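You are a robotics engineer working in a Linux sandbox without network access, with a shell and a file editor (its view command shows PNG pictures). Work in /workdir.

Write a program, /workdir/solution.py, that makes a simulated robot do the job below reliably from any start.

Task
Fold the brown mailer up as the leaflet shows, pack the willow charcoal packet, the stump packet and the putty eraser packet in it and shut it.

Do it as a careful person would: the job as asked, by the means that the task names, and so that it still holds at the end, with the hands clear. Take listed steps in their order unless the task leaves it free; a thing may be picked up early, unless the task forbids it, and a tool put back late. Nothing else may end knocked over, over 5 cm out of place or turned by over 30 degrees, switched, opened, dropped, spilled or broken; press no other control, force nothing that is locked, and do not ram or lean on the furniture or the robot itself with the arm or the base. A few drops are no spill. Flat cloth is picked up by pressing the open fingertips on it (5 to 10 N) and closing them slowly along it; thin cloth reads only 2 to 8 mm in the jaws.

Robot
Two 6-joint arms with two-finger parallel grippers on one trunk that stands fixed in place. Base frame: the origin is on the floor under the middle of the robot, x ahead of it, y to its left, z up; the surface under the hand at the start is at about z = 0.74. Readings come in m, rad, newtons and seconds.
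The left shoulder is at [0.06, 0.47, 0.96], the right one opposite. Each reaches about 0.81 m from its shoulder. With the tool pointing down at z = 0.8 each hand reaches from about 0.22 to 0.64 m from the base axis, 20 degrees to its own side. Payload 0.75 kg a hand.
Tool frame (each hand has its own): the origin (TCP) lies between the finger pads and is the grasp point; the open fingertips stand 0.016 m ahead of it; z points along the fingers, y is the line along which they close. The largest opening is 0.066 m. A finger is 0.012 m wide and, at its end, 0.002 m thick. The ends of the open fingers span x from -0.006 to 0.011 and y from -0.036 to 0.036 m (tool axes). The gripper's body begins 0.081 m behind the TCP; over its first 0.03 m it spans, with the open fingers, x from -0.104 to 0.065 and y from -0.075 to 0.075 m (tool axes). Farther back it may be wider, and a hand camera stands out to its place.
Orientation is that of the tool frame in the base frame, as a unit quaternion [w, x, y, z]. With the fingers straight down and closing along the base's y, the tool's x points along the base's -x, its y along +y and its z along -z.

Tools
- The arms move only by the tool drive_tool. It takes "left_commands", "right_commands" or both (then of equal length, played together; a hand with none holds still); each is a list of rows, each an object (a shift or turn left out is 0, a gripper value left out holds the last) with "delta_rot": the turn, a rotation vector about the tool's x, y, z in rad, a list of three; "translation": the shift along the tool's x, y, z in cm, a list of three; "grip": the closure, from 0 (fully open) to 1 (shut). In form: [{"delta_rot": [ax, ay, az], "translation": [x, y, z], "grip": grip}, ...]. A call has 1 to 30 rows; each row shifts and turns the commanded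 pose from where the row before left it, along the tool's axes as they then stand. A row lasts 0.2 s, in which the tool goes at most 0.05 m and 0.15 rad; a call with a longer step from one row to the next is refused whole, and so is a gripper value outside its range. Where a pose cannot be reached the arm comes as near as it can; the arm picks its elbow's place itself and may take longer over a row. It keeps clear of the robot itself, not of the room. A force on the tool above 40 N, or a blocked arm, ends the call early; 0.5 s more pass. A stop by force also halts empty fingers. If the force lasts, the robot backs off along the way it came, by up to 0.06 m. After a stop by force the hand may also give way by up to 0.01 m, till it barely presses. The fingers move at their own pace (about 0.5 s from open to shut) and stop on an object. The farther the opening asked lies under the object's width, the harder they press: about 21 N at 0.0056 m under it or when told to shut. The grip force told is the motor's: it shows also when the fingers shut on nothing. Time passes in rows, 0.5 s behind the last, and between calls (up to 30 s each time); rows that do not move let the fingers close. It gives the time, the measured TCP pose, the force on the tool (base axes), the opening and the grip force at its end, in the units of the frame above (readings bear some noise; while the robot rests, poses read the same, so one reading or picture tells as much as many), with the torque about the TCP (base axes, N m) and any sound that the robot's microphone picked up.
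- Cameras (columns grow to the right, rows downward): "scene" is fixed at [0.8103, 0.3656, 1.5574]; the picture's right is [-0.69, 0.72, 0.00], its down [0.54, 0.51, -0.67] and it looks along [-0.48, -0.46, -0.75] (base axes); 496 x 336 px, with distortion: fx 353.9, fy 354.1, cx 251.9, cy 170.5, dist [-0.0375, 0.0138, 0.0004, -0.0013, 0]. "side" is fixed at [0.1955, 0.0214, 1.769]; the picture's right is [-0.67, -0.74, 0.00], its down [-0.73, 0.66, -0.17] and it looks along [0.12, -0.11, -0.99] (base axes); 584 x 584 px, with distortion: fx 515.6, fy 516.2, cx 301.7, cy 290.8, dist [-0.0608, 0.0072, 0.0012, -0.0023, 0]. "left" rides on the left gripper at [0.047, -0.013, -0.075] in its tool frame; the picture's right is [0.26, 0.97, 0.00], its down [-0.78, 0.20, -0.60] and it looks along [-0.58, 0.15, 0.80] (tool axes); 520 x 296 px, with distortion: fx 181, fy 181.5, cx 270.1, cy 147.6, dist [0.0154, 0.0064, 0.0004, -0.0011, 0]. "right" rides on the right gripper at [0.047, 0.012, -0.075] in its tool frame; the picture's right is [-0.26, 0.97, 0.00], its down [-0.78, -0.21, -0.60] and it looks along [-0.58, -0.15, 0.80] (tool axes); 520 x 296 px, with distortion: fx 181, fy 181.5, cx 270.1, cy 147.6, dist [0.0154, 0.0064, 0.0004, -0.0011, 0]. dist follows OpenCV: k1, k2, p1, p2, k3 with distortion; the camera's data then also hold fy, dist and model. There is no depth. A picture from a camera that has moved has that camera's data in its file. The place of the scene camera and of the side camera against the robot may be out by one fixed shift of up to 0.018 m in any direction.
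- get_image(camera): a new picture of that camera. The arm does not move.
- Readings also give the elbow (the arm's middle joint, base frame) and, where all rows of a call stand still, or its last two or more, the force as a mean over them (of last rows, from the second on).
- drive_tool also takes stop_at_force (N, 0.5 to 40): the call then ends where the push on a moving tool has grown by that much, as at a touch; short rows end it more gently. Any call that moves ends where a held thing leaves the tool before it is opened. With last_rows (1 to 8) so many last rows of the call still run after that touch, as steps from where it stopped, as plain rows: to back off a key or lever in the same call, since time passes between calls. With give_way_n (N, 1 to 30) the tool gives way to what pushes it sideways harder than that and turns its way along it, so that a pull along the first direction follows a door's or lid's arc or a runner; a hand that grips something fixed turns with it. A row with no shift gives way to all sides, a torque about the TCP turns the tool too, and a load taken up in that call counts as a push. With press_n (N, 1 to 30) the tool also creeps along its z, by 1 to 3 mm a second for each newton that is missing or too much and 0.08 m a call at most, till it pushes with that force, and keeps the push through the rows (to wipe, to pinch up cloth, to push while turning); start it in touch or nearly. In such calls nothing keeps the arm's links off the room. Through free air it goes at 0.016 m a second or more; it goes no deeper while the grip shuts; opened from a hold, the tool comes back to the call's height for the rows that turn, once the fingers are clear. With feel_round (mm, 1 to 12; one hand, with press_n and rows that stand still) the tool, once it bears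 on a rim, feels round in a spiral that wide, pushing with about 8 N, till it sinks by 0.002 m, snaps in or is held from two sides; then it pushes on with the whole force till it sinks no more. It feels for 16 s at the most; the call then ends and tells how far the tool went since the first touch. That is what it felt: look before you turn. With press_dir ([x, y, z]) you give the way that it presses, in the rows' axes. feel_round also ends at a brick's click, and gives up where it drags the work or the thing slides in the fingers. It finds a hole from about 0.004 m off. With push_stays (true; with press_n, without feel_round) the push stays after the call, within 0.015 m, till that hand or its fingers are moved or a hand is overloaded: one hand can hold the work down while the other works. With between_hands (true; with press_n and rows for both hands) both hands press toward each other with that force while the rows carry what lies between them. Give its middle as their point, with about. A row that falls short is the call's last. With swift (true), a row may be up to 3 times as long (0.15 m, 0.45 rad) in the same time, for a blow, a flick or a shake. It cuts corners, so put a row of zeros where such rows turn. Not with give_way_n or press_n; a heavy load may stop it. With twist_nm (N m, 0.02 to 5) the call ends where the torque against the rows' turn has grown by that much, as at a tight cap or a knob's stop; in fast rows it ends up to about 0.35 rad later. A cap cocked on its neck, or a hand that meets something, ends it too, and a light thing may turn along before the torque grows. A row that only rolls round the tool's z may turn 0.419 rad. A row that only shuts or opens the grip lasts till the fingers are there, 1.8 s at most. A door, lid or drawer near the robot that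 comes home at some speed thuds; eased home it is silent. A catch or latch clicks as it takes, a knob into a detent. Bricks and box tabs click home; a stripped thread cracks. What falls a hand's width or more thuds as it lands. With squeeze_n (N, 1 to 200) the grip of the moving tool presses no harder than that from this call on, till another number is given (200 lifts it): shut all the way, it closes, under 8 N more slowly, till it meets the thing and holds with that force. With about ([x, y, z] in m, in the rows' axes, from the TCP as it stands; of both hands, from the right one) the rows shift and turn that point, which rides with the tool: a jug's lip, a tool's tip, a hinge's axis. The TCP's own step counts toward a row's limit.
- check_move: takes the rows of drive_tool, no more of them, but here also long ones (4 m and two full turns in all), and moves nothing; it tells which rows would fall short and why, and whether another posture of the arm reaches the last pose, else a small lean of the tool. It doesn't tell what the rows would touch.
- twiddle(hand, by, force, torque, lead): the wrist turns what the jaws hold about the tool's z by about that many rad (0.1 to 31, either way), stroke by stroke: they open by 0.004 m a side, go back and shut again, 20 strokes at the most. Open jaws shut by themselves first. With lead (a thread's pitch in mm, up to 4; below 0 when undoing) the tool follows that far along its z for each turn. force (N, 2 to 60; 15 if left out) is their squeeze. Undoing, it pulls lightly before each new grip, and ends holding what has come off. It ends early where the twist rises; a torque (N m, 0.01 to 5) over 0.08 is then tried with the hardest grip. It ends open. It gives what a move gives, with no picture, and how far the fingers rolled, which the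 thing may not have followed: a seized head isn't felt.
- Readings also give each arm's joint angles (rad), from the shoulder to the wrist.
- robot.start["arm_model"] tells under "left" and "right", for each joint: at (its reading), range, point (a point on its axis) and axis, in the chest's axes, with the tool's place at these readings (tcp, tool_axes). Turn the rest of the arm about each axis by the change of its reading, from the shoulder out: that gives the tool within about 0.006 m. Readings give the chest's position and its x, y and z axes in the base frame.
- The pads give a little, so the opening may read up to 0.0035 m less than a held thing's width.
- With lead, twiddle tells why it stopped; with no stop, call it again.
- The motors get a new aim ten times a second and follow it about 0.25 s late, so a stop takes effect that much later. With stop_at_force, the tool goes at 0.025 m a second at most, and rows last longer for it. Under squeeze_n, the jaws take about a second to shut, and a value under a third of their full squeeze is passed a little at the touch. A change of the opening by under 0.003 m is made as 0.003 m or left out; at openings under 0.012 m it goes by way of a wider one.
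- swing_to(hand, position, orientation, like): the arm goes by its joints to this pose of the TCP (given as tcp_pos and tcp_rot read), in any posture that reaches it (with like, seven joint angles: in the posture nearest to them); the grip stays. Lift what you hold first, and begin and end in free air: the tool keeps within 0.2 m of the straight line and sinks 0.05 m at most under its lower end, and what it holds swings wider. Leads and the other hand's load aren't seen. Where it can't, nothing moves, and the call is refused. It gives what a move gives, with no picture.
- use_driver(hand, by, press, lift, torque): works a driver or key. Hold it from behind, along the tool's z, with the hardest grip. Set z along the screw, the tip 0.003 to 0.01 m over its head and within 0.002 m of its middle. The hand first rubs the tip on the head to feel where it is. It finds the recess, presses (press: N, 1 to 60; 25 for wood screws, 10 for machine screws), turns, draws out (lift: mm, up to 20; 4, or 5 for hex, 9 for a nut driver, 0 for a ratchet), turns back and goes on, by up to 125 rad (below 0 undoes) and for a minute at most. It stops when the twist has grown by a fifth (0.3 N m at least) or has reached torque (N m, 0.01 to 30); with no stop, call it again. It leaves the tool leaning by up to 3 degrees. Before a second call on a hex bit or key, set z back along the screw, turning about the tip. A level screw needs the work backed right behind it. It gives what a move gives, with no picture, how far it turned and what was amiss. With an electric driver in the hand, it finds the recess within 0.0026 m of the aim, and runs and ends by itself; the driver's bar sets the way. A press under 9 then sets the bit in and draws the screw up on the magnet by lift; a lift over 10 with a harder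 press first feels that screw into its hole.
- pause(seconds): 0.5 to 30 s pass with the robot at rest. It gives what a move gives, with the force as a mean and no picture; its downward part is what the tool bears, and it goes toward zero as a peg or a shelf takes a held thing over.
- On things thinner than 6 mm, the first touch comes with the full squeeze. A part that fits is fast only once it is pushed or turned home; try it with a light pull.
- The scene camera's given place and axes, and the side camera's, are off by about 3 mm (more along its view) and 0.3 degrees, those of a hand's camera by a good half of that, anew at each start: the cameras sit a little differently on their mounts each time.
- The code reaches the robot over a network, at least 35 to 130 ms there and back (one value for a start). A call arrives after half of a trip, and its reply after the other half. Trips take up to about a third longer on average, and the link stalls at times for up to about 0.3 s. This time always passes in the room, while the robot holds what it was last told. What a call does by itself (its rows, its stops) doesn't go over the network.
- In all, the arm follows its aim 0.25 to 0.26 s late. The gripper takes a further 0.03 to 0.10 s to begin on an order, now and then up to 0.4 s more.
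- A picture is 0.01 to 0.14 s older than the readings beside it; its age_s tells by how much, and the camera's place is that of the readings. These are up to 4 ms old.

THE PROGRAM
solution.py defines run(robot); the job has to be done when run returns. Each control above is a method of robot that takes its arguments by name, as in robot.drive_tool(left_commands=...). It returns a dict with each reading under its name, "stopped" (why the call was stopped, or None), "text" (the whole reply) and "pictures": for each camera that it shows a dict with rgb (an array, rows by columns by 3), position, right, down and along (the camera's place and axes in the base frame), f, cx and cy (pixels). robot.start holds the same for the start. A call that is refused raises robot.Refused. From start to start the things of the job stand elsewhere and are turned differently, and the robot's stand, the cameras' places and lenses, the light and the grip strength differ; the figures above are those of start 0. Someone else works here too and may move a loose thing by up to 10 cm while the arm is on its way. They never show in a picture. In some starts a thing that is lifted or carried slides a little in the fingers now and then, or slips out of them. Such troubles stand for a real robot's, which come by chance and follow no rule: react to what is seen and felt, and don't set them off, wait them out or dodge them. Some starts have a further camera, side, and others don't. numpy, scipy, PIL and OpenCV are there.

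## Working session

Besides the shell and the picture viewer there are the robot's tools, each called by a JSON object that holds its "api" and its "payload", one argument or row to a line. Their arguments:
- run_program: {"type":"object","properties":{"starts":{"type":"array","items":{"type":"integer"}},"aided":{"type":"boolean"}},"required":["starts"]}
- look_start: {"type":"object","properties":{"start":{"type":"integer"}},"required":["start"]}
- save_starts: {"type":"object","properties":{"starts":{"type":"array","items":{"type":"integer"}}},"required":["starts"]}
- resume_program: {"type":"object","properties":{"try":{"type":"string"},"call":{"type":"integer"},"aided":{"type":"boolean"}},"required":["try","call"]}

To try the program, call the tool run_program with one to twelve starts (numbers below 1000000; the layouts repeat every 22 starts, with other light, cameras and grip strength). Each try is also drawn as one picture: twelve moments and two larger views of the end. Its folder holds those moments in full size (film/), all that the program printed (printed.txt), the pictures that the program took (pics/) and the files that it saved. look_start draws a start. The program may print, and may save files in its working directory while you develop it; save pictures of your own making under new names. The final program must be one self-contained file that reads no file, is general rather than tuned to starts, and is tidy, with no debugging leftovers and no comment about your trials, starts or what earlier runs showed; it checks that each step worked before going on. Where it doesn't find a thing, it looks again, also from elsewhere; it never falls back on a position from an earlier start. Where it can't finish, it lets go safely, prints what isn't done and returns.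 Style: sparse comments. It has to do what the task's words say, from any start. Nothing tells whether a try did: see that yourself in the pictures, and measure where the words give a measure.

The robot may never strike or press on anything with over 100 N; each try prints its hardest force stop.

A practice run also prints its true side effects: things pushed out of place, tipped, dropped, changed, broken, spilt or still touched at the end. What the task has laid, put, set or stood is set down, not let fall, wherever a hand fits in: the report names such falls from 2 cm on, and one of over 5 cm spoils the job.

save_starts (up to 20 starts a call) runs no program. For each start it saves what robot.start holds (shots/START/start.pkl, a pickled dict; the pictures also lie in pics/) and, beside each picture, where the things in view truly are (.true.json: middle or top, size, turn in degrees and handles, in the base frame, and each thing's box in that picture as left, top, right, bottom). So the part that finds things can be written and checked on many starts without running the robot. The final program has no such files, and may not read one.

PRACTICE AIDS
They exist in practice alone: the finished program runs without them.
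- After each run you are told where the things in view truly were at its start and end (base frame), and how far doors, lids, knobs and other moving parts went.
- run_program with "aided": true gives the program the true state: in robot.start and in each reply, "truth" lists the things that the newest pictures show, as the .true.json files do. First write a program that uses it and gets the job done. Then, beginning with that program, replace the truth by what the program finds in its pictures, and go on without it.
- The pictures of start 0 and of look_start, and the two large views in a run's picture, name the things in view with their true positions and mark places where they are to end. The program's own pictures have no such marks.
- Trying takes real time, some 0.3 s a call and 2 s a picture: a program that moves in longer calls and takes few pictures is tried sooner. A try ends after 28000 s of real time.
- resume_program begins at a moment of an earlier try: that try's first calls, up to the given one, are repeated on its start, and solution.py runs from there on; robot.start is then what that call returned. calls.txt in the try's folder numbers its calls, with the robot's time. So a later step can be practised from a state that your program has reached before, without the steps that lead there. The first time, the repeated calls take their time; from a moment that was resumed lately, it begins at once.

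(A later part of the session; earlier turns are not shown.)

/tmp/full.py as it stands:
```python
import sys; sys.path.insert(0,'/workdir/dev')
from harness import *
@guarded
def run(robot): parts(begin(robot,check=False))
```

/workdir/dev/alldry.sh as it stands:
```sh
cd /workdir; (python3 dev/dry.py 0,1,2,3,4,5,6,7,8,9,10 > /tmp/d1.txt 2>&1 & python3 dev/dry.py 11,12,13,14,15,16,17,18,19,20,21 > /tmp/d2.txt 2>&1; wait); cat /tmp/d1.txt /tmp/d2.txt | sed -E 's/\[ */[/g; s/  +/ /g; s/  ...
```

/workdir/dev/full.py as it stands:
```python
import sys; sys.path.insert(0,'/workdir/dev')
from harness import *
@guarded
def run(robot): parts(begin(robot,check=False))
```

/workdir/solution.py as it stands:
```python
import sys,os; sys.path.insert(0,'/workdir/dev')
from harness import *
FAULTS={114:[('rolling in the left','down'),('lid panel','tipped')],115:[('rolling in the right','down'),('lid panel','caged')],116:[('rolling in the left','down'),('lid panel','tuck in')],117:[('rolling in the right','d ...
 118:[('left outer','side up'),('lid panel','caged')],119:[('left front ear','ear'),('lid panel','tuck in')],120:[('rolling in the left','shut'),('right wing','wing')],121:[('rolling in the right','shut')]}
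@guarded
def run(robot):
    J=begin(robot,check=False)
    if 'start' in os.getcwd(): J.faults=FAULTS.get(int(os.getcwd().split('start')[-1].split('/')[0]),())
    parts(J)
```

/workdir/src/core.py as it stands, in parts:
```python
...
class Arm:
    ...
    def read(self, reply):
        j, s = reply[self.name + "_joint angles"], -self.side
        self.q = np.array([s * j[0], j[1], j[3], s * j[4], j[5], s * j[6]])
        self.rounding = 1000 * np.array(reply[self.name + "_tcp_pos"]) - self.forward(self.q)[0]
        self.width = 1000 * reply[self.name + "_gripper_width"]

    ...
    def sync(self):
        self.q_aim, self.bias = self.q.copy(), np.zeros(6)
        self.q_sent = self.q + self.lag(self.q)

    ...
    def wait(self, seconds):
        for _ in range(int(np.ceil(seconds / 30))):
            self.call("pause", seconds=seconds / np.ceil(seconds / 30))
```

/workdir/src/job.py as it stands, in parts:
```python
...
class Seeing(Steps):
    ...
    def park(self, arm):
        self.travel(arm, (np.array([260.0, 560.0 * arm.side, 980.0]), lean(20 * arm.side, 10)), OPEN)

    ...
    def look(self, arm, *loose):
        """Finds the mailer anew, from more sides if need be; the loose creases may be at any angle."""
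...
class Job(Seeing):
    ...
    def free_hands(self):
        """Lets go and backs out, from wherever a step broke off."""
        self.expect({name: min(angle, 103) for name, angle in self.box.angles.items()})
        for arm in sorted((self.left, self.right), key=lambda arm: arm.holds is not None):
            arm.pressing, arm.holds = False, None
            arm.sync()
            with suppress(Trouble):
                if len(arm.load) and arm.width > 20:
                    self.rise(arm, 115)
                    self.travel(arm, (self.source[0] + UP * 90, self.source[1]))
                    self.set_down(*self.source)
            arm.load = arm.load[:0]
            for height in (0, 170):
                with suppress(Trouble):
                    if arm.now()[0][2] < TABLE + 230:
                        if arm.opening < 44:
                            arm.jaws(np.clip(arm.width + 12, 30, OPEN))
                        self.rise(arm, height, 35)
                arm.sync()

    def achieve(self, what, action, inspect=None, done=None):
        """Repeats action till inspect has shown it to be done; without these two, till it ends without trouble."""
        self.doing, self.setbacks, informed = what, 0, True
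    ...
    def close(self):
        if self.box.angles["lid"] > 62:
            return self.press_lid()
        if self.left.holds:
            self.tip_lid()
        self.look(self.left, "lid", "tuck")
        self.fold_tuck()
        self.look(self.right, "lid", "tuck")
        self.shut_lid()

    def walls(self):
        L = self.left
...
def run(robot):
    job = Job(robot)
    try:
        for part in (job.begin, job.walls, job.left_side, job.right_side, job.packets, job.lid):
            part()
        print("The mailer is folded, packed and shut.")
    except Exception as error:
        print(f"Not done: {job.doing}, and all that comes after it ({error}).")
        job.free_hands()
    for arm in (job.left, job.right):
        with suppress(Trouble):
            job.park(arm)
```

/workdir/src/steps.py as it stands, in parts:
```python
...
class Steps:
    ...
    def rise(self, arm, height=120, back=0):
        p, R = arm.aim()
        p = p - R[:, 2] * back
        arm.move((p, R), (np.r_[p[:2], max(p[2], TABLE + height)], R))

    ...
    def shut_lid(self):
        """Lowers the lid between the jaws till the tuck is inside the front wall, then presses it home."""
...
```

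```bash
cd /workdir && cp -r src old/src_100 && python3 - <<'E'
import re
p='src/job.py'; s=open(p).read()
def sub(a,b):
    global s
    assert s.count(a)==1,(a,s.count(a)); s=s.replace(a,b)
sub('''            with suppress(Trouble):
                if len(arm.load) and arm.width > 20:
''','''            with suppress(Trouble):
                arm.wait(1)
                if len(arm.load) and arm.width > 30:
''')
sub('''                        self.rise(arm, height, 35)
                arm.sync()
''','''                        self.rise(arm, height, 35)
                arm.sync()
            with suppress(Trouble):
                self.park(arm)
''')
sub('''        self.look(self.right, "lid", "tuck")
        self.shut_lid()
''','''        self.look(self.right, "lid", "tuck")
        self.park(self.right)
        self.shut_lid()
''')
sub('''        print("The mailer is folded, packed and shut.")
    except Exception as error:
        print(f"Not done: {job.doing}, and all that comes after it ({error}).")
        job.free_hands()
    for arm in (job.left, job.right):
        with suppress(Trouble):
            job.park(arm)''','''        print("The mailer is folded, packed and shut.")
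    except Exception as error:
        print(f"Not done: {job.doing}, and all that comes after it ({error}).")
    job.free_hands()''')
open(p,'w').write(s)
E
cat dev/build.py; cat src/see.py; cat src/model.py
```

```text
"src/*.py -> one file: python3 dev/build.py OUT"
import re,sys
out=[]
for name in ('core','model','see','steps','plan','job'):
    s=open(f'/workdir/src/{name}.py').read()
    s=re.sub(r'^from \w+ import \*\n','',s,flags=re.M)
    s=re.sub(r'^ +self\.(note|tips|tab|tuck|report)\(.*\n','',s,flags=re.M)
    s=re.sub(r'^    def note\(self.*\n    tips = .*\n\n','',s,flags=re.M)
    s=re.sub(r'^    def report\(self.*\n\n','',s,flags=re.M)
    out.append(s.strip('\n'))
head='''"""Folds the brown mailer, packs the three packets in it and shuts it."""\n\n'''
open(sys.argv[1],'w').write(head+'\n\n\n'.join(out)+'\n')
from model import *


def sample(image, pixels, outside=0.0):
    return map_coordinates(image, [pixels[..., 1], pixels[..., 0]], order=1, cval=outside)


class View:
    """A wrist camera's picture, without distortion and with both hands marked."""

    def __init__(self, arm, picture):
        self.arm, self.q = arm, arm.q.copy()
        self.focal = np.array([picture["f"], picture.get("fy", picture["f"])], float)
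        self.centre = np.array([picture["cx"], picture["cy"]], float)
        K = np.array([[self.focal[0], 0, self.centre[0]], [0, self.focal[1], self.centre[1]], [0, 0, 1]])
        rgb, lens = np.asarray(picture["rgb"], np.float32), np.array(picture.get("dist", np.zeros(5)), float)
        rgb, framed = cv2.undistort(rgb, K, lens), cv2.undistort(np.ones_like(rgb[..., 0]), K, lens)
        self.colour = np.log(gaussian_filter(rgb, (0.7, 0.7, 0)) + 10)
        self.warmth, self.light = self.colour[..., 0] - self.colour[..., 2], self.colour.mean(2)
        p, R = arm.forward(self.q)
        axes = Rotation.from_matrix(np.array([picture["right"], picture["down"], picture["along"]]).T).as_matrix()
        self.mount = (1000 * np.array(picture["position"]) - p) @ R, R.T @ axes
        self.free = self.without_hands(np.uint8(framed > 0.99))
        plain = (self.free > 0) & (self.warmth < np.percentile(self.warmth[self.free > 0], 45))
        arm.greys.append(np.median((self.colour - self.light[..., None])[plain], axis=0))
        self.tint = np.moveaxis(self.colour - np.median(arm.greys, axis=0), 2, 0)
        self.card = np.clip((self.tint[0] - self.tint[2] - 0.19) / 0.07, -1, 1) * self.free
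        self.spots = 4 * np.argwhere(self.free[::4, ::4])[:, ::-1]

    def camera(self, nudge=np.zeros(6)):
        arm = self.arm
        p, R = arm.forward(self.q + arm.offsets)
        R_camera = R @ self.mount[1] @ turn(np.radians(arm.mount[3:] + nudge[3:]))
        return p + arm.shift + R @ (self.mount[0] + arm.mount[:3]) + nudge[:3], R_camera

    def project(self, points, camera=None):
        p, R = camera or self.camera()
        x = (points - p) @ R
        return x[..., :2] / np.maximum(x[..., 2:], 1) * self.focal + self.centre

    def rays(self, pixels, camera):
        return np.c_[(pixels - self.centre) / self.focal, np.ones(len(pixels))] @ camera[1].T

    def without_hands(self, free):
        camera, other = self.camera(), self.arm.other
        for arm, parts in ((self.arm, fingers(self.arm.width)), (other, fingers(other.width) + other.body)):
            p, R = arm.now()
            for part in parts:
                points = part @ R.T + p
                points = points[(points - camera[0]) @ camera[1][:, 2] > 12]
                if len(points) > 2:
                    cv2.fillConvexPoly(free, cv2.convexHull(np.int32(self.project(points, camera))), 0)
        return cv2.erode(free, np.ones((5, 5)), borderValue=0).astype(np.float32)

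    def likeness(self, colour):
        """From -1 where a pixel surely has another colour to 1 where it has this one."""
        red, green, blue = self.tint
        dark, neutral = np.percentile(self.light[self.free > 0], 75) - self.light, (0.25 - abs(red - blue)) / 0.1
        maps = {"yellow": (2 * green - red - blue - 0.33) / 0.1, "blue": (blue - red - 0.3) / 0.2,
                "black": np.minimum((dark - 0.5) / 0.15, neutral)}
        maps["board"] = np.max([*maps.values(), (red - blue - 0.15) / 0.07], 0)
        maps["grey"] = np.minimum((dark - 0.25) / 0.15, neutral)
        image = np.float32(np.where(self.free, np.clip(maps[colour], -1, 1), -1))
        lettering = int(12 * self.focal[0] / (self.camera()[0][2] - TABLE - 30)) | 1
        return cv2.morphologyEx(image, cv2.MORPH_CLOSE, np.ones((lettering, lettering))) * self.free

    def heights(self, box):
        """For each pixel, how high over the table it meets the mailer; negative where it doesn't."""
        camera, (rows, columns) = self.camera(), self.free.shape
        rays = self.rays(grid(np.arange(0.5, rows, 2), np.arange(0.5, columns, 2))[:, ::-1], camera)
        panel, depth = box.hit(camera[0], rays)
        heights = np.where(panel < 0, -10, camera[0][2] + depth * rays[:, 2] - TABLE).reshape(rows // 2, -1)
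        return cv2.dilate(cv2.resize(heights, (columns, rows), interpolation=cv2.INTER_NEAREST), np.ones((3, 3)))


def search(views, maps, points, weights, places):
    """The place (x, y, yaw) at which a pattern of points best agrees with the maps, and its score."""
    scores = np.zeros(len(places))
    for i in range(0, len(places), 2000):
        some = places[i:i + 2000]
        world = points @ rz(-np.radians(some[:, 2])) + np.c_[some[:, :2], np.full(len(some), TABLE)][:, None]
        for view, image in zip(views, maps):
            pixels = np.clip(view.project(world) + 0.5, 0, np.array(image.shape[::-1]) - 1).astype(int)
            scores[i:i + 2000] += image[pixels[..., 1], pixels[..., 0]] @ weights
    return places[scores.argmax()], scores.max()


def around(place, reach, step, turn_reach, turn_step):
    shifts = np.arange(-reach, reach + step / 2, step)
    return place + grid(shifts, shifts, np.arange(-turn_reach, turn_reach + turn_step / 2, turn_step))


def find_box(views, box, reach, turn_reach):
    points, maps = box.local(box.surface(18)), [view.card for view in views]
    place = search(views, maps, points, np.ones(len(points)), around(box.place, reach, 14, turn_reach, 6))[0]
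    return box.moved(search(views, maps, points, np.ones(len(points)), around(place, 12, 4, 6, 2))[0])


class Outline:
    """The mailer's edges that a view should show."""

    def __init__(self, view, box, camera):
        self.view = view
        R, t = box.frames()
        faces, R = R[:, :, 2], R[EDGE_PANEL]
        points, outward, face = apply(R, EDGE_POINT) + t[EDGE_PANEL], apply(R, EDGE_NORMAL), R[:, :, 2]
        pixels = view.project(points, camera)
        along = view.project(points + np.cross(face, outward), camera) - pixels
        normals = along[:, ::-1] * [1, -1] / np.maximum(length(along), 1e-6)[:, None]

        def across(way):
            return np.sign(((view.project(points + way, camera) - pixels) * normals).sum(1))[:, None]

        normals = normals * across(outward)
        inside = box.hit(camera[0], view.rays(pixels - 2 * normals, camera))[0]
        beyond, depth = box.hit(camera[0], view.rays(pixels + 3 * normals, camera))
        flush = (abs((faces[beyond] * face).sum(1)) > cos(25)) & (abs(depth - (points - camera[0]) @ camera[1][:, 2]) < 10)
        shown = (inside == EDGE_PANEL) & ((beyond < 0) | ~flush) & (sample(view.free, pixels) > 0.99)
        self.panel, self.local = EDGE_PANEL[shown], (EDGE_POINT + across(face) * UP * CARD / 2)[shown]
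        self.normals, self.outer, self.span = normals[shown], beyond[shown] < 0, length(along[shown])
        self.pixels = view.project(self.points(box), camera)

    def points(self, box):
        R, t = box.frames()
        return apply(R[self.panel], self.local) + t[self.panel]

    def match(self, reach):
        """For each edge point, how far along its normal the picture has an edge, and how clear that is (0 to 1)."""
        steps = np.arange(-reach - 1.5, reach + 1.6, 0.5)
        line = self.pixels[:, None] + steps[:, None] * self.normals[:, None]
        warmth, light, free = (sample(image, line) for image in (self.view.warmth, self.view.light, self.view.free))
        contrast = np.where(self.outer[:, None], (warmth[:, :-4] - warmth[:, 4:]) / 0.16, abs(light[:, :-4] - light[:, 4:]) / 0.25)
        contrast *= free[:, :-4] * free[:, 4:] > 0.99
        steps, i = steps[2:-2], np.arange(len(line))
        peaks = (contrast[:, 1:-1] >= contrast[:, :-2]) & (contrast[:, 1:-1] > contrast[:, 2:])
        k = 1 + (peaks * np.minimum(contrast[:, 1:-1], 1.5) * np.exp(-0.5 * (steps[1:-1] / reach) ** 2)).argmax(1)
        before, at, after = contrast[i, k - 1], contrast[i, k], contrast[i, k + 1]
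        fine = np.clip((after - before) / (4 * at - 2 * before - 2 * after + 1e-9), -0.5, 0.5)
        return steps[k] + fine / 2, peaks[i, k - 1] * np.clip(2 * at - 0.6, 0, 1)


def fit(views, box, spread, place=(8, 8, 4), nudge=(0.4, 0.08), reaches=(12, 8, 5, 3, 2.5)):
    """Fits the mailer to the edges in the views. The numbers tell how far off the angles, the place and each camera may be."""
    names = list(spread)
    sigma = np.r_[place, list(spread.values()), np.tile(np.repeat(nudge, 3), len(views))]
    x, n = np.zeros(len(sigma)), 3 + len(names)

    def state(x):
        angles = {name: box.angles[name] + change for name, change in zip(names, x[3:])}
        return box.moved(box.place + x[:3]).folded(angles), [v.camera(d) for v, d in zip(views, x[n:].reshape(-1, 6))]

    def drawn(x):
        model, cameras = state(x)
        return np.concatenate([(o.view.project(o.points(model), c) * o.normals).sum(1) for o, c in zip(outlines, cameras)])

    for reach in reaches:
        model, cameras = state(x)
        outlines = [Outline(view, model, camera) for view, camera in zip(views, cameras)]
        matches = [outline.match(reach) for outline in outlines]
        offsets, clear = np.concatenate(matches, axis=1)
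        trust = clear * np.concatenate([np.where(o.outer, 1, 0.4) * np.minimum(o.span / 0.6, 1) for o in outlines])
        here = drawn(x)
        J = np.array([(drawn(x + step) - here) / 0.05 for step in 0.05 * np.eye(len(x))]).T
        change = np.zeros(len(x))
        for scale in (reach / 2, reach / 3, reach / 4, reach / 4):
            weights = trust / (1 + ((J @ change - offsets) / scale) ** 2) / max(1, reach / 3) ** 2
            H = J.T @ (J * weights[:, None]) + np.diag(sigma ** -2.0)
            change = np.linalg.solve(H, J.T @ (weights * offsets) - x / sigma ** 2)
        x = x + change
    good = (abs(J @ change - offsets) < 1.2) & (clear > 0)
    outer = np.concatenate([o.outer for o in outlines])
    for outline, (offsets, clear) in zip(outlines, matches):
        outline.seen, outline.clear = outline.pixels + offsets[:, None] * outline.normals, clear
    model = state(x)[0]
    model.agreement = good[outer].sum() / (outer.sum() + 20)
    model.doubt = dict(zip(names, np.sqrt(np.diag(np.linalg.inv(H)))[3:]))
    return model, outlines


def calibrate(arms, outlines, box):
    """Fits joint offsets, shoulder shifts, camera mounts and the place of the flat blank to all its outlines so far."""
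    sigma = np.r_[np.radians([1.5, 1, 1, 4, 4, 4]), 10, 10, 4, 1.6, 1.6, 1.6, 0.16, 0.16, 0.16]
    points = [box.local(outline.points(box)) for outline in outlines]

    def errors(x):
        for arm, values in zip(arms, x[3:].reshape(2, -1) * sigma):
            arm.offsets, arm.shift, arm.mount = np.split(values, [6, 9])
        model = box.moved(x[:3])
        return [((o.view.project(p @ model.axes.T + model.at(0, 0)) - o.seen) * o.normals).sum(1)[o.clear > 0.5]
                for o, p in zip(outlines, points)]

    def cost(x):
        e = np.concatenate(errors(x))
        return np.r_[e / (1 + (e / 0.7) ** 2) ** 0.25, x[3:]]

    x = np.concatenate([box.place] + [np.r_[arm.offsets, arm.shift, arm.mount] / sigma for arm in arms])
    x = least_squares(cost, x, method="lm", max_nfev=12 * len(x)).x
    return box.moved(x[:3]), max(np.median(abs(e)) for e in errors(x))


def evidence(views, box):
    """How well this state of the mailer explains the brown areas and the edges in the views."""
    score = 0
    for view in views:
        camera = view.camera()
        covered = box.hit(camera[0], view.rays(view.spots, camera))[0] >= 0
        outline = Outline(view, box, camera)
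        offsets, clear = outline.match(3)
        score += 2 * view.card[view.spots[covered, 1], view.spots[covered, 0]].sum()
        score += 5 * outline.span @ (clear * np.exp(-(offsets / 2.5) ** 2) - 0.35)
    return score


def locate(views, box, loose, fixed, reach):
    """The mailer within reach of box as the views show it; the loose creases may be at any angle, the fixed ones stay."""
    spread = {name: 3 for name, angle in box.angles.items() if abs(angle) > 3 and name not in fixed} | dict.fromkeys(loose, 6)
    found = []
    for start in (box, find_box(views, box, reach, 6 * np.ceil(reach / 20))):
        model = fit(views, start, spread)[0]
        for name in loose:
            options = [model.folded({name: angle}) for angle in range(*SWING[name.split()[-1]], 6)]
            model = max([model] + options, key=lambda m: evidence(views, m) - 0.3 * abs(m.angles[name] - box.angles[name]))
        angles = {name: model.angles[name] for name in loose}
        found.append(fit(views, box.moved(model.place).folded(angles), spread, reaches=(8, 5, 3, 2.5))[0])
    return max(found, key=partial(evidence, views))


def find_block(view, likeness, size, level, spans):
    """The place within spans of a block with that size, colour and level, and how well the picture agrees (up to 1)."""
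    xs, ys = (np.arange(low, high, 4.0) for low, high in spans)
    above = sample(likeness, view.project(grid(xs, ys, [TABLE + level + size[2] / 2]))).reshape(len(xs), -1)
    steps = 4 * np.arange(-1 - length(size) // 8, 2 + length(size) // 8)
    peaks = []
    for yaw in range(0, 180, 10):
        beyond = (abs(grid(steps, steps, [0]) @ rz(np.radians(yaw))) - np.divide(size, 2))[:, :2].max(1).reshape(len(steps), -1)
        inside, band = beyond < 0, abs(beyond - 8) < 6
        scores = cv2.filter2D(above, -1, inside / inside.sum() - 0.5 * band / band.sum(), borderType=cv2.BORDER_CONSTANT)
        i, j = np.unravel_index(scores.argmax(), scores.shape)
        peaks.append((scores.max(), xs[i], ys[j], yaw))
    start = np.array(max(peaks)[1:])

    def silhouette(place):
        hull = ConvexHull(view.project(cuboid(size, place, level)))
        return (pixels @ hull.equations[:, :2].T + hull.equations[:, 2]).max(1), hull.volume

    pixels = np.argwhere(likeness != 0)[:, ::-1]
    pixels = pixels[silhouette(start)[0] < 14]
    values = likeness[pixels[:, 1], pixels[:, 0]]
    place = minimize(lambda place: -np.clip(0.5 - silhouette(place)[0], 0, 1) @ values, start, method="Nelder-Mead",
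                     options={"initial_simplex": start + 4 * np.eye(4, 3), "xatol": 0.2, "fatol": 1, "maxfev": 90}).x
    beyond, area = silhouette(place)
    band = values[abs(beyond - 4) < 2] > 0
    return place, values[beyond < 0].sum() / area - band.sum() / (1 + len(band))
from core import *

# The blank, flat: u runs from the front wall to the lid, v to the left. Each panel has its
# parent, a point on its crease, the way in which it leaves that crease, and its outline.
CARD = 2.8


def both_halves(half):
    return half + [(u, -v) for u, v in half[::-1]]


def side_panels(name, s):
    ear = [(55, 85), (55, 133), (96, 133), (110.5, 110), (111, 85)]
    wing = [(118, 77.1), (118, 82), (125, 98), (137, 113), (150, 125), (162, 131.7), (187.7, 131.7), (207.5, 77.1)]
    return {f"{name} {panel}": (parent, (0, s * outline[0][1]), (0, s), [(u, s * v) for u, v in outline])
            for panel, parent, outline in (
                ("front ear", "front", [(-u, v) for u, v in ear]),
                ("back ear", "back", ear),
                ("wing", "lid", wing),
                ("outer", "base", [(-53, 88.3), (-53, 151.25), (53, 151.25), (53, 88.3)]),
                ("top", name + " outer", [(-51, 151.25), (-51, 158.1), (51, 158.1), (51, 151.25)]),
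                ("inner", name + " top", [(-49, 158.1), (-46.5, 220), (46.5, 220), (49, 158.1)]))}


PANELS = {
    "base": (None, (0, 0), (1, 0), both_halves([(-51.5, 88.3), (51.5, 88.3)])),
    "front": ("base", (-51.5, 0), (-1, 0), both_halves([(-115, 85), (-51.5, 85)])),
    "back": ("base", (51.5, 0), (1, 0), both_halves([(51.5, 85), (114.5, 85)])),
    "lid": ("back", (114.5, 0), (1, 0), both_halves([(114.5, 77.1), (214.3, 77.1)])),
    "tuck": ("lid", (214.3, 0), (1, 0), both_halves([(214.3, 72.3), (252, 72.3), (262, 69.6), (269, 62.3), (272, 52)])),
    **side_panels("left", 1), **side_panels("right", -1),
}
SWING = {"front": (0, 100), "back": (0, 100), "ear": (-18, 110), "outer": (0, 100), "top": (0, 100), "inner": (0, 140),
         "lid": (-60, 100), "wing": (0, 120), "tuck": (0, 120)}
CORNER = np.array([118, 226])


def chart_blank():
    """Which panel covers each mm of the blank; and points along all edges, with panel and outward normal."""
    chart, edges = np.full((394, 453), -1, np.int32), []
    for i, (_, _, _, outline) in enumerate(PANELS.values()):
        outline = np.array(outline, np.float32)
        cv2.fillPoly(chart, [np.int32(np.round(outline + CORNER)[:, ::-1])], i)
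        sense = np.sign(cv2.contourArea(outline, True))
        for a, b in zip(outline, np.roll(outline, -1, 0)):
            n, along = int(length(b - a) / 5), (b - a) / length(b - a)
            edges += [(i, *(a + (b - a) * (k + 0.5) / n), 0, sense * along[1], -sense * along[0], 0) for k in range(n)]
    edges = np.array(edges)
    return chart, edges[:, 0].astype(int), edges[:, 1:4], edges[:, 4:]


CHART, EDGE_PANEL, EDGE_POINT, EDGE_NORMAL = chart_blank()


class Mailer:
    """Where the blank's base lies and how far each crease is folded."""

    def __init__(self, x, y, yaw, angles=None):
        self.x, self.y, self.yaw = self.place = np.array([x, y, yaw], float)
        self.angles = dict.fromkeys(PANELS, 0.0) if angles is None else dict(angles)
        self.axes = rz(np.radians(yaw))

    def folded(self, angles):
        return Mailer(*self.place, {**self.angles, **angles})

    def moved(self, place):
        return Mailer(*place, self.angles)

    def at(self, u, v, z=0.0):
        return np.array([self.x, self.y, TABLE]) + self.axes @ [u, v, z]

    def local(self, p):
        return (p - self.at(0, 0)) @ self.axes

    def middle(self, panel):
        return self.on(panel, *np.mean(PANELS[panel][3], axis=0))

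    def lean(self, azimuth, tilt, roll=0, skew=0, side=1):
        return self.axes @ lean(side * azimuth, tilt, side * roll, side * skew)

    def frame(self, panel, known=None):
        """(R, t): the panel's point (u, v) of the flat blank, h over its middle plane, is at R (u, v, h) + t."""
        parent, pivot, out, _ = PANELS[panel]
        if parent is None:
            return self.axes, self.at(0, 0, CARD / 2)
        R, t = known[parent] if known else self.frame(parent)
        angle, pivot = np.radians(self.angles[panel]), np.array([*pivot, 0.0])
        fold = ry(-angle * out[0]) if out[0] else rx(angle * out[1])
        return R @ fold, t + R @ (pivot - fold @ pivot)

    def frames(self):
        known = {}
        for panel in PANELS:
            known[panel] = self.frame(panel, known)
        return [np.array(part) for part in zip(*known.values())]

    def on(self, panel, u, v, h=0.0):
        R, t = self.frame(panel)
        return R @ [u, v, h] + t

    def edges(self):
        R, t = self.frames()
        return apply(R[EDGE_PANEL], EDGE_POINT) + t[EDGE_PANEL]

    def surface(self, step):
        cells = grid(*[np.arange(step // 2, n, step) for n in CHART.shape])
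        panel = CHART[tuple(cells.T)]
        (R, t), cells, panel = self.frames(), cells[panel >= 0], panel[panel >= 0]
        return apply(R[panel][..., :2], cells - CORNER) + t[panel]

    def hit(self, origin, rays):
        """The panel that each ray meets first (-1 for none), and how far along."""
        R, t = self.frames()
        start, way = (origin - t)[:, None] @ R, rays @ R
        depth = -start[..., 2] / np.where(way[..., 2] == 0, 1e-9, way[..., 2])
        cell = np.clip(start[..., :2] + depth[..., None] * way[..., :2] + CORNER + 0.5, 0, np.array(CHART.shape) - 1).astype(int)
        depth[(CHART[cell[..., 0], cell[..., 1]] != np.arange(len(R))[:, None]) | (depth <= 0)] = 1e6
        return np.where(depth.min(0) < 1e6, depth.argmin(0), -1), depth.min(0)


def spring_back(fold):
    """The angle at which a crease stays after a fold."""
    return max(0.0, 0.535 * (fold - 10.5))
```

```bash
cd /workdir && cp dev/full.py solution.py && time bash dev/alldry.sh 2>&1 | tail -30 | cut -c1-200; python3 dev/build.py solution.py && python3 -m pyflakes solution.py 2>&1 | head; python3 -c "import ast;ast.parse(open('solution.py').read())"; wc solution.py; grep -nE "note|tips\(|report|\.tab\(|\.tuck\(" solution.py
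```

```text
start 0 margins 15 21 17 9 12 17 16 14 15 16 17 26 14 14 14 14 14 14 9 time 1002
start 1 margins 16 21 16 18 17 11 13 21 17 17 26 14 14 14 14 14 14 9 time 977
start 2 margins 15 21 17 9 12 17 16 14 15 18 17 26 14 14 14 14 14 14 9 time 999
start 3 margins 15 14 16 18 17 16 14 15 18 17 26 14 14 14 14 14 14 9 time 971
start 4 margins 15 14 16 18 17 16 9 22 11 17 26 14 14 14 14 14 14 9 time 969
start 5 margins 15 14 16 17 16 13 6 21 15 17 26 14 14 14 14 14 14 9 time 978
 right back ear right_ear/sweep_ear | room 5 [401. -99. 778.]
start 6 margins 15 21 17 9 12 17 16 14 15 14 17 26 14 14 14 14 14 14 9 time 992
start 7 margins 15 14 16 18 17 16 14 15 16 17 26 14 14 14 14 14 14 9 time 968
start 8 margins 24 15 21 17 9 12 17 16 14 15 18 17 26 14 14 14 14 14 14 9 time 1003
start 9 margins 15 14 16 18 17 16 14 15 22 17 26 14 14 14 14 14 14 9 time 965
start 10 margins 16 21 16 16 15 16 14 15 23 17 26 5 5 15 16 15 21 9 time 987
start 11 margins 15 14 16 18 17 16 14 15 16 17 26 14 14 14 14 14 14 9 time 972
start 12 margins 15 14 16 18 17 16 14 14 18 17 26 14 14 14 14 14 14 9 time 969
start 13 margins 15 14 16 16 15 15 11 14 14 17 26 14 14 14 14 8 8 12 time 1003
start 14 margins 16 21 16 17 16 11 9 21 18 17 26 14 14 14 14 14 14 8 time 978
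start 15 margins 24 15 21 17 9 12 17 16 13 14 21 17 26 14 14 14 14 14 14 9 time 1020
start 16 margins 15 21 17 9 12 17 16 14 15 14 17 26 14 14 14 14 14 14 9 time 989
start 17 margins 15 14 16 18 17 16 14 15 24 17 26 14 14 14 14 14 14 9 time 964
start 18 margins 16 21 12 18 17 4 4 7 10 10 9 17 13 13 13 13 15 16 10 time 992
 rolling in the left wall roll_side | room 5 [190. 230. 831.]
 rolling in the left wall let_go | room 3 [349. -67. 776.]
start 19 margins 15 14 16 18 17 16 14 15 15 17 26 14 14 14 14 15 26 9 time 972
start 20 margins 15 14 16 16 15 8 13 16 13 15 15 14 14 14 14 14 14 8 time 994
start 21 margins 15 14 16 16 15 14 5 14 10 17 26 14 14 14 14 14 14 8 time 972
 right back ear right_ear/sweep_ear | room 5 [353. -68. 778.]
python3.13: No module named pyflakes
 1674  9843 79725 solution.py
1090:    """Stands in for an arm while steps are rehearsed, and notes its poses."""
real	2m34.514s
user	5m2.664s
sys	0m2.319s
```

{"api": "run_program", "payload": {
  "starts": [126,127,128,129,130,131,132,133,134,135,136,137],
  "aided": false
}}

```text
start 126: the program ran to its end; ended at 1122 s after 488 calls; force stops 0; side effects: none; picture: runs/101_start126/film.png
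truly, at the start (base frame, m): brown mailer middle [0.32, 0.079, 0.741], turned -100.0 degrees; willow charcoal packet middle [0.43, -0.411, 0.766], turned 171.0 degrees; brown mailer inside top [0.324, 0.079, 0.743], turned -100.0 degrees; stump packet middle [0.444, -0.327, 0.766], turned 171.0 degrees; putty eraser packet middle [0.458, -0.243, 0.766], turned 171.0 degrees; brown mailer back wall middle [0.402, 0.065, 0.741], turned to -0.0 degrees (shut 90.0, open 0.0); brown mailer right back ear middle [0.382, -0.041, 0.741], turned to 0.0 degrees (shut 90.0, open 0.0); brown mailer right outer wall middle [0.3, -0.039, 0.741], turned to -0.0 degrees (shut 90.0, open 0.0); brown mailer right wall top middle [0.294, -0.073, 0.741], turned to -0.0 degrees (shut 90.0, open 0.0); brown mailer front wall middle [0.239, 0.094, 0.741], turned to 0.0 degrees (shut 90.0, open 0.0); brown mailer right front ear middle [0.221, -0.013, 0.741], turned to -0.0 degrees (shut 90.0, open 0.0); brown mailer right lid wing middle [0.465, -0.048, 0.741], turned to 0.0 degrees (shut 90.0, open 0.0); brown mailer lid middle [0.482, 0.051, 0.741], turned to -0.0 degrees (shut 90.0, open 0.0); brown mailer right inner wall middle [0.288, -0.107, 0.741], turned to -0.0 degrees (shut 90.0, open 0.0); goods board middle [0.444, -0.327, 0.749], turned 171.0 degrees; brown mailer left back ear middle [0.419, 0.171, 0.741], turned to 0.0 degrees (shut 90.0, open 0.0)
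truly, at the end (base frame, m): brown mailer middle [0.37, 0.094, 0.741], turned -92.0 degrees; willow charcoal packet middle [0.365, 0.099, 0.751], turned 89.0 degrees; stump packet middle [0.367, 0.093, 0.767], turned 88.0 degrees; putty eraser packet middle [0.366, 0.099, 0.783], turned 88.0 degrees; goods board middle [0.444, -0.327, 0.749], turned 171.0 degrees; brown mailer left wall top middle [0.373, 0.179, 0.804], turned to 93.9 degrees (shut 90.0, open 0.0); brown mailer left front ear middle [0.344, 0.18, 0.772], turned to 89.5 degrees (shut 90.0, open 0.0)
truly, parts that move: brown mailer back wall turns from 90 (shut) to 0 (open) degrees: -0 at the start, -0 to 141.3 on the way, 91.2 at the end; brown mailer right back ear turns from 90 (shut) to 0 (open) degrees: 0 at the start, -6.5 to 163.3 on the way, 89.5 at the end; brown mailer right outer wall turns from 90 (shut) to 0 (open) degrees: -0 at the start, -0 to 90.5 on the way, 89.6 at the end; brown mailer right wall top turns from 90 (shut) to 0 (open) degrees: -0 at the start, -0 to 98.1 on the way, 93.8 at the end; brown mailer front wall turns from 90 (shut) to 0 (open) degrees: 0 at the start, -0.5 to 145.6 on the way, 89.2 at the end; brown mailer right front ear turns from 90 (shut) to 0 (open) degrees: -0 at the start, -21 to 156 on the way, 89.5 at the end; brown mailer right lid wing turns from 90 (shut) to 0 (open) degrees: 0 at the start, 0 to 152.3 on the way, 90.9 at the end; brown mailer lid turns from 90 (shut) to 0 (open) degrees: -0 at the start, -79.5 to 91.5 on the way, 91.5 at the end
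The mailer is folded, packed and shut.

start 127: the program ran to its end; ended at 429 s after 216 calls; force stops 0; side effects: none; picture: runs/101_start127/film.png
truly, at the start (base frame, m): brown mailer middle [0.358, 0.082, 0.741], turned -81.0 degrees; willow charcoal packet middle [0.508, -0.258, 0.766], turned -31.0 degrees; brown mailer inside top [0.362, 0.082, 0.743], turned -81.0 degrees; stump packet middle [0.464, -0.33, 0.766], turned -31.0 degrees; putty eraser packet middle [0.42, -0.403, 0.766], turned -31.0 degrees; brown mailer right outer wall middle [0.377, -0.037, 0.741], turned to -0.0 degrees (shut 90.0, open 0.0); brown mailer right front ear middle [0.295, -0.038, 0.741], turned to -0.0 degrees (shut 90.0, open 0.0); brown mailer front wall middle [0.276, 0.068, 0.741], turned to 0.0 degrees (shut 90.0, open 0.0); brown mailer right wall top middle [0.383, -0.071, 0.741], turned to -0.0 degrees (shut 90.0, open 0.0); brown mailer right back ear middle [0.456, -0.011, 0.741], turned to 0.0 degrees (shut 90.0, open 0.0); brown mailer back wall middle [0.44, 0.095, 0.741], turned to -0.0 degrees (shut 90.0, open 0.0); brown mailer right inner wall middle [0.388, -0.105, 0.741], turned to -0.0 degrees (shut 90.0, open 0.0); brown mailer left outer wall middle [0.339, 0.2, 0.741], turned to -0.0 degrees (shut 90.0, open 0.0); brown mailer left front ear middle [0.26, 0.175, 0.741], turned to -0.0 degrees (shut 90.0, open 0.0); brown mailer right lid wing middle [0.536, 0.009, 0.741], turned to 0.0 degrees (shut 90.0, open 0.0); brown mailer lid middle [0.52, 0.108, 0.741], turned to -0.0 degrees (shut 90.0, open 0.0)
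truly, at the end (base frame, m): brown mailer middle [0.358, 0.082, 0.741], turned -81.0 degrees; willow charcoal packet middle [0.508, -0.258, 0.766], turned -31.0 degrees; brown mailer inside top [0.362, 0.082, 0.743], turned -81.0 degrees; stump packet middle [0.464, -0.33, 0.766], turned -31.0 degrees; putty eraser packet middle [0.42, -0.403, 0.766], turned -31.0 degrees; goods board middle [0.464, -0.33, 0.749], turned -31.0 degrees; brown mailer left inner wall middle [0.328, 0.268, 0.741], turned to -0.0 degrees (shut 90.0, open 0.0); brown mailer left wall top middle [0.333, 0.235, 0.741], turned to -0.0 degrees (shut 90.0, open 0.0)
truly, parts that move: brown mailer right outer wall turns from 90 (shut) to 0 (open) degrees: -0 at the start, -0 to -0 on the way, -0 at the end; brown mailer right front ear turns from 90 (shut) to 0 (open) degrees: -0 at the start, -0 to -0 on the way, -0 at the end; brown mailer front wall turns from 90 (shut) to 0 (open) degrees: 0 at the start, 0 to 0 on the way, 0 at the end; brown mailer right wall top turns from 90 (shut) to 0 (open) degrees: -0 at the start, -0 to -0 on the way, -0 at the end; brown mailer right back ear turns from 90 (shut) to 0 (open) degrees: 0 at the start, 0 to 0 on the way, 0 at the end; brown mailer back wall turns from 90 (shut) to 0 (open) degrees: -0 at the start, -0 to -0 on the way, -0 at the end; brown mailer right inner wall turns from 90 (shut) to 0 (open) degrees: -0 at the start, -0 to -0 on the way, -0 at the end; brown mailer left outer wall turns from 90 (shut) to 0 (open) degrees: -0 at the start, -0 to -0 on the way, -0 at the end
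finding the mailer: the pictures of the flat mailer do not agree
finding the mailer: the pictures of the flat mailer do not agree
finding the mailer: the pictures of the flat mailer do not agree
finding the mailer: the pictures of the flat mailer do not agree
Not done: finding the mailer, and all that comes after it (it did not work in several tries).

start 128: the program ran to its end; ended at 1245 s after 554 calls; force stops 0; side effects: none; picture: runs/101_start128/film.png
truly, at the start (base frame, m): brown mailer middle [0.331, 0.278, 0.741], turned -97.0 degrees; willow charcoal packet middle [0.351, -0.181, 0.766], turned 149.0 degrees; brown mailer inside top [0.335, 0.278, 0.743], turned -97.0 degrees; stump packet middle [0.395, -0.108, 0.766], turned 149.0 degrees; putty eraser packet middle [0.439, -0.035, 0.766], turned 149.0 degrees; goods board middle [0.395, -0.108, 0.749], turned 149.0 degrees; brown mailer back wall middle [0.414, 0.268, 0.741], turned to -0.0 degrees (shut 90.0, open 0.0); brown mailer left outer wall middle [0.346, 0.397, 0.741], turned to -0.0 degrees (shut 90.0, open 0.0); brown mailer right inner wall middle [0.307, 0.091, 0.741], turned to -0.0 degrees (shut 90.0, open 0.0); brown mailer front wall middle [0.249, 0.289, 0.741], turned to 0.0 degrees (shut 90.0, open 0.0); brown mailer left back ear middle [0.426, 0.374, 0.741], turned to 0.0 degrees (shut 90.0, open 0.0); brown mailer left front ear middle [0.264, 0.395, 0.741], turned to -0.0 degrees (shut 90.0, open 0.0); brown mailer left wall top middle [0.351, 0.432, 0.741], turned to -0.0 degrees (shut 90.0, open 0.0); brown mailer right wall top middle [0.311, 0.125, 0.741], turned to -0.0 degrees (shut 90.0, open 0.0); brown mailer left inner wall middle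 [0.355, 0.465, 0.741], turned to -0.0 degrees (shut 90.0, open 0.0); brown mailer right outer wall middle [0.316, 0.159, 0.741], turned to -0.0 degrees (shut 90.0, open 0.0)
truly, at the end (base frame, m): brown mailer middle [0.325, 0.147, 0.741], turned -101.0 degrees; willow charcoal packet middle [0.317, 0.15, 0.751], turned 80.0 degrees; brown mailer inside top [0.328, 0.146, 0.743], turned -101.0 degrees; stump packet middle [0.314, 0.15, 0.767], turned 80.0 degrees; putty eraser packet middle [0.316, 0.151, 0.783], turned 81.0 degrees; brown mailer left wall top middle [0.34, 0.231, 0.804], turned to 94.6 degrees (shut 90.0, open 0.0); brown mailer left front ear middle [0.312, 0.236, 0.772], turned to 89.5 degrees (shut 90.0, open 0.0); brown mailer left outer wall middle [0.341, 0.234, 0.773], turned to 89.6 degrees (shut 90.0, open 0.0); brown mailer left inner wall middle [0.34, 0.227, 0.773], turned to 84.7 degrees (shut 90.0, open 0.0); brown mailer left lid wing middle [0.34, 0.222, 0.779], turned to 89.9 degrees (shut 90.0, open 0.0); brown mailer left back ear middle [0.368, 0.225, 0.771], turned to 89.5 degrees (shut 90.0, open 0.0)
truly, parts that move: brown mailer back wall turns from 90 (shut) to 0 (open) degrees: -0 at the start, -0 to 141.5 on the way, 91.2 at the end; brown mailer left outer wall turns from 90 (shut) to 0 (open) degrees: -0 at the start, -0 to 90.5 on the way, 89.6 at the end; brown mailer right inner wall turns from 90 (shut) to 0 (open) degrees: -0 at the start, -0 to 109.7 on the way, 85.4 at the end; brown mailer front wall turns from 90 (shut) to 0 (open) degrees: 0 at the start, -1.4 to 145.7 on the way, 89.2 at the end; brown mailer left back ear turns from 90 (shut) to 0 (open) degrees: 0 at the start, -22.6 to 160.5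 on the way, 89.5 at the end; brown mailer left front ear turns from 90 (shut) to 0 (open) degrees: -0 at the start, -24.1 to 152.6 on the way, 89.5 at the end; brown mailer left wall top turns from 90 (shut) to 0 (open) degrees: -0 at the start, -0 to 94.8 on the way, 94.6 at the end; brown mailer right wall top turns from 90 (shut) to 0 (open) degrees: -0 at the start, -0.1 to 98.8 on the way, 93.9 at the end
The mailer is folded, packed and shut.

start 129: the program ran to its end; ended at 1122 s after 484 calls; force stops 0; side effects: none; picture: runs/101_start129/film.png
truly, at the start (base frame, m): brown mailer middle [0.404, 0.131, 0.741], turned -77.0 degrees; willow charcoal packet middle [0.472, -0.282, 0.766], turned -104.0 degrees; brown mailer inside top [0.408, 0.132, 0.743], turned -77.0 degrees; stump packet middle [0.39, -0.261, 0.766], turned -104.0 degrees; putty eraser packet middle [0.308, -0.24, 0.766], turned -104.0 degrees; brown mailer front wall middle [0.324, 0.112, 0.741], turned to 0.0 degrees (shut 90.0, open 0.0); goods board middle [0.39, -0.261, 0.749], turned -104.0 degrees; brown mailer right front ear middle [0.349, 0.007, 0.741], turned to -0.0 degrees (shut 90.0, open 0.0); brown mailer left front ear middle [0.3, 0.217, 0.741], turned to -0.0 degrees (shut 90.0, open 0.0); brown mailer right inner wall middle [0.447, -0.053, 0.741], turned to -0.0 degrees (shut 90.0, open 0.0); brown mailer right outer wall middle [0.431, 0.014, 0.741], turned to -0.0 degrees (shut 90.0, open 0.0); brown mailer right wall top middle [0.439, -0.02, 0.741], turned to -0.0 degrees (shut 90.0, open 0.0); brown mailer left outer wall middle [0.377, 0.247, 0.741], turned to -0.0 degrees (shut 90.0, open 0.0); brown mailer left wall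 top middle [0.369, 0.281, 0.741], turned to -0.0 degrees (shut 90.0, open 0.0); brown mailer back wall middle [0.485, 0.149, 0.741], turned to -0.0 degrees (shut 90.0, open 0.0); brown mailer left inner wall middle [0.361, 0.314, 0.741], turned to -0.0 degrees (shut 90.0, open 0.0)
truly, at the end (base frame, m): brown mailer middle [0.367, 0.09, 0.741], turned -93.0 degrees; willow charcoal packet middle [0.362, 0.095, 0.751], turned -92.0 degrees; brown mailer inside top [0.371, 0.09, 0.743], turned -93.0 degrees; stump packet middle [0.36, 0.096, 0.767], turned -93.0 degrees; putty eraser packet middle [0.362, 0.098, 0.783], turned -93.0 degrees; goods board middle [0.39, -0.261, 0.749], turned -105.0 degrees; brown mailer left wall top middle [0.371, 0.175, 0.804], turned to 90.5 degrees (shut 90.0, open 0.0)
truly, parts that move: brown mailer front wall turns from 90 (shut) to 0 (open) degrees: 0 at the start, 0 to 145.4 on the way, 89.2 at the end; brown mailer right front ear turns from 90 (shut) to 0 (open) degrees: -0 at the start, -20.3 to 155.1 on the way, 89.5 at the end; brown mailer left front ear turns from 90 (shut) to 0 (open) degrees: -0 at the start, -21.7 to 155.5 on the way, 89.5 at the end; brown mailer right inner wall turns from 90 (shut) to 0 (open) degrees: -0 at the start, -0 to 109.7 on the way, 85.3 at the end; brown mailer right outer wall turns from 90 (shut) to 0 (open) degrees: -0 at the start, -0 to 90.5 on the way, 89.6 at the end; brown mailer right wall top turns from 90 (shut) to 0 (open) degrees: -0 at the start, -0 to 98.6 on the way, 94 at the end; brown mailer left outer wall turns from 90 (shut) to 0 (open) degrees: -0 at the start, -0 to 90.5 on the way, 89.6 at the end; brown mailer left wall top turns from 90 (shut) to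 0 (open) degrees: -0 at the start, -0 to 98.7 on the way, 90.5 at the end
The mailer is folded, packed and shut.

start 130: the program ran to its end; ended at 1168 s after 486 calls; force stops 0; side effects: none; picture: runs/101_start130/film.png
truly, at the start (base frame, m): brown mailer middle [0.447, 0.238, 0.741], turned -78.0 degrees; willow charcoal packet middle [0.524, -0.23, 0.766], turned -148.0 degrees; brown mailer inside top [0.451, 0.238, 0.743], turned -78.0 degrees; stump packet middle [0.479, -0.158, 0.766], turned -148.0 degrees; putty eraser packet middle [0.434, -0.086, 0.766], turned -148.0 degrees; goods board middle [0.479, -0.158, 0.749], turned -148.0 degrees; brown mailer front wall middle [0.366, 0.22, 0.741], turned to 0.0 degrees (shut 90.0, open 0.0); brown mailer right inner wall middle [0.487, 0.053, 0.741], turned to -0.0 degrees (shut 90.0, open 0.0); brown mailer right front ear middle [0.39, 0.115, 0.741], turned to -0.0 degrees (shut 90.0, open 0.0); brown mailer left front ear middle [0.345, 0.325, 0.741], turned to -0.0 degrees (shut 90.0, open 0.0); brown mailer right wall top middle [0.48, 0.086, 0.741], turned to -0.0 degrees (shut 90.0, open 0.0); brown mailer left outer wall middle [0.422, 0.355, 0.741], turned to -0.0 degrees (shut 90.0, open 0.0); brown mailer right outer wall middle [0.473, 0.12, 0.741], turned to -0.0 degrees (shut 90.0, open 0.0); brown mailer left wall top middle [0.414, 0.389, 0.741], turned to -0.0 degrees (shut 90.0, open 0.0); brown mailer back wall middle [0.528, 0.255, 0.741], turned to -0.0 degrees (shut 90.0, open 0.0); brown mailer left inner wall middle [0.407, 0.422, 0.741], turned to -0.0 degrees (shut 90.0, open 0.0)
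truly, at the end (base frame, m): brown mailer middle [0.377, 0.156, 0.741], turned -97.0 degrees; willow charcoal packet middle [0.378, 0.153, 0.751], turned -95.0 degrees; brown mailer inside top [0.381, 0.156, 0.743], turned -97.0 degrees; stump packet middle [0.373, 0.155, 0.767], turned -96.0 degrees; putty eraser packet middle [0.374, 0.156, 0.783], turned -98.0 degrees; brown mailer left wall top middle [0.387, 0.241, 0.804], turned to 93.3 degrees (shut 90.0, open 0.0); brown mailer left front ear middle [0.358, 0.244, 0.772], turned to 89.5 degrees (shut 90.0, open 0.0); brown mailer left outer wall middle [0.387, 0.244, 0.773], turned to 89.6 degrees (shut 90.0, open 0.0); brown mailer left inner wall middle [0.386, 0.237, 0.773], turned to 86.0 degrees (shut 90.0, open 0.0); brown mailer left lid wing middle [0.387, 0.232, 0.779], turned to 91.4 degrees (shut 90.0, open 0.0); brown mailer left back ear middle [0.415, 0.237, 0.771], turned to 89.5 degrees (shut 90.0, open 0.0)
truly, parts that move: brown mailer front wall turns from 90 (shut) to 0 (open) degrees: 0 at the start, -0.7 to 146.1 on the way, 89.2 at the end; brown mailer right inner wall turns from 90 (shut) to 0 (open) degrees: -0 at the start, -0 to 109.2 on the way, 85.7 at the end; brown mailer right front ear turns from 90 (shut) to 0 (open) degrees: -0 at the start, -22.3 to 154.5 on the way, 89.5 at the end; brown mailer left front ear turns from 90 (shut) to 0 (open) degrees: -0 at the start, -24.1 to 158.2 on the way, 89.5 at the end; brown mailer right wall top turns from 90 (shut) to 0 (open) degrees: -0 at the start, -0 to 98.3 on the way, 93.6 at the end; brown mailer left outer wall turns from 90 (shut) to 0 (open) degrees: -0 at the start, -0 to 90.5 on the way, 89.6 at the end; brown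 mailer right outer wall turns from 90 (shut) to 0 (open) degrees: -0 at the start, -0 to 90.5 on the way, 89.6 at the end; brown mailer left wall top turns from 90 (shut) to 0 (open) degrees: -0 at the start, -0 to 98.7 on the way, 93.3 at the end
The mailer is folded, packed and shut.

start 131: the program ran to its end; ended at 1109 s after 476 calls; force stops 1, the hardest at 43 N; side effects: none; picture: runs/101_start131/film.png
truly, at the start (base frame, m): brown mailer middle [0.397, 0.26, 0.741], turned -64.0 degrees; willow charcoal packet middle [0.356, -0.131, 0.766], turned 77.0 degrees; brown mailer inside top [0.401, 0.261, 0.743], turned -64.0 degrees; stump packet middle [0.439, -0.149, 0.766], turned 77.0 degrees; putty eraser packet middle [0.522, -0.168, 0.766], turned 77.0 degrees; goods board middle [0.439, -0.149, 0.749], turned 77.0 degrees; brown mailer front wall middle [0.323, 0.223, 0.741], turned to 0.0 degrees (shut 90.0, open 0.0); brown mailer right front ear middle [0.371, 0.127, 0.741], turned to -0.0 degrees (shut 90.0, open 0.0); brown mailer left front ear middle [0.277, 0.32, 0.741], turned to -0.0 degrees (shut 90.0, open 0.0); brown mailer right outer wall middle [0.45, 0.152, 0.741], turned to -0.0 degrees (shut 90.0, open 0.0); brown mailer left outer wall middle [0.344, 0.367, 0.741], turned to -0.0 degrees (shut 90.0, open 0.0); brown mailer back wall middle [0.472, 0.296, 0.741], turned to -0.0 degrees (shut 90.0, open 0.0); brown mailer right wall top middle [0.465, 0.121, 0.741], turned to -0.0 degrees (shut 90.0, open 0.0); brown mailer left wall top middle [0.329, 0.399, 0.741], turned to -0.0 degrees (shut 90.0, open 0.0); brown mailer right back ear middle [0.518, 0.199, 0.741], turned to 0.0 degrees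 (shut 90.0, open 0.0); brown mailer left back ear middle [0.423, 0.392, 0.741], turned to 0.0 degrees (shut 90.0, open 0.0)
truly, at the end (base frame, m): brown mailer middle [0.359, 0.11, 0.741], turned -90.0 degrees; brown mailer inside top [0.363, 0.11, 0.743], turned -90.0 degrees; stump packet middle [0.356, 0.111, 0.767], turned 89.0 degrees; putty eraser packet middle [0.355, 0.111, 0.783], turned 90.0 degrees; brown mailer left wall top middle [0.36, 0.195, 0.804], turned to 94.1 degrees (shut 90.0, open 0.0); brown mailer left front ear middle [0.331, 0.195, 0.772], turned to 89.5 degrees (shut 90.0, open 0.0); brown mailer left outer wall middle [0.36, 0.198, 0.773], turned to 89.6 degrees (shut 90.0, open 0.0); brown mailer left inner wall middle [0.36, 0.191, 0.773], turned to 85.2 degrees (shut 90.0, open 0.0); brown mailer left lid wing middle [0.361, 0.186, 0.779], turned to 92.6 degrees (shut 90.0, open 0.0); brown mailer left back ear middle [0.388, 0.195, 0.771], turned to 89.5 degrees (shut 90.0, open 0.0)
truly, parts that move: brown mailer front wall turns from 90 (shut) to 0 (open) degrees: 0 at the start, 0 to 145.4 on the way, 89.2 at the end; brown mailer right front ear turns from 90 (shut) to 0 (open) degrees: -0 at the start, -20.3 to 154.1 on the way, 89.5 at the end; brown mailer left front ear turns from 90 (shut) to 0 (open) degrees: -0 at the start, -24.4 to 152.5 on the way, 89.5 at the end; brown mailer right outer wall turns from 90 (shut) to 0 (open) degrees: -0 at the start, -0 to 90.4 on the way, 89.6 at the end; brown mailer left outer wall turns from 90 (shut) to 0 (open) degrees: -0 at the start, -0 to 90.4 on the way, 89.6 at the end; brown mailer back wall turns from 90 (shut) to 0 (open) degrees: -0 at the start, -0 to 141.4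 on the way, 91.2 at the end; brown mailer right wall top turns from 90 (shut) to 0 (open) degrees: -0 at the start, -0.1 to 98.9 on the way, 93.7 at the end; brown mailer left wall top turns from 90 (shut) to 0 (open) degrees: -0 at the start, -0 to 98.5 on the way, 94.1 at the end
rolling in the left wall: the left arm was held up (stopped in row 7 (left hand): the force on the tool passed its limit at 43 N (the readings are from after the stop); the commanded pose is now the measured one)
The mailer is folded, packed and shut.

start 132: the program ran to its end; ended at 1143 s after 511 calls; force stops 0; side effects: none; picture: runs/101_start132/film.png
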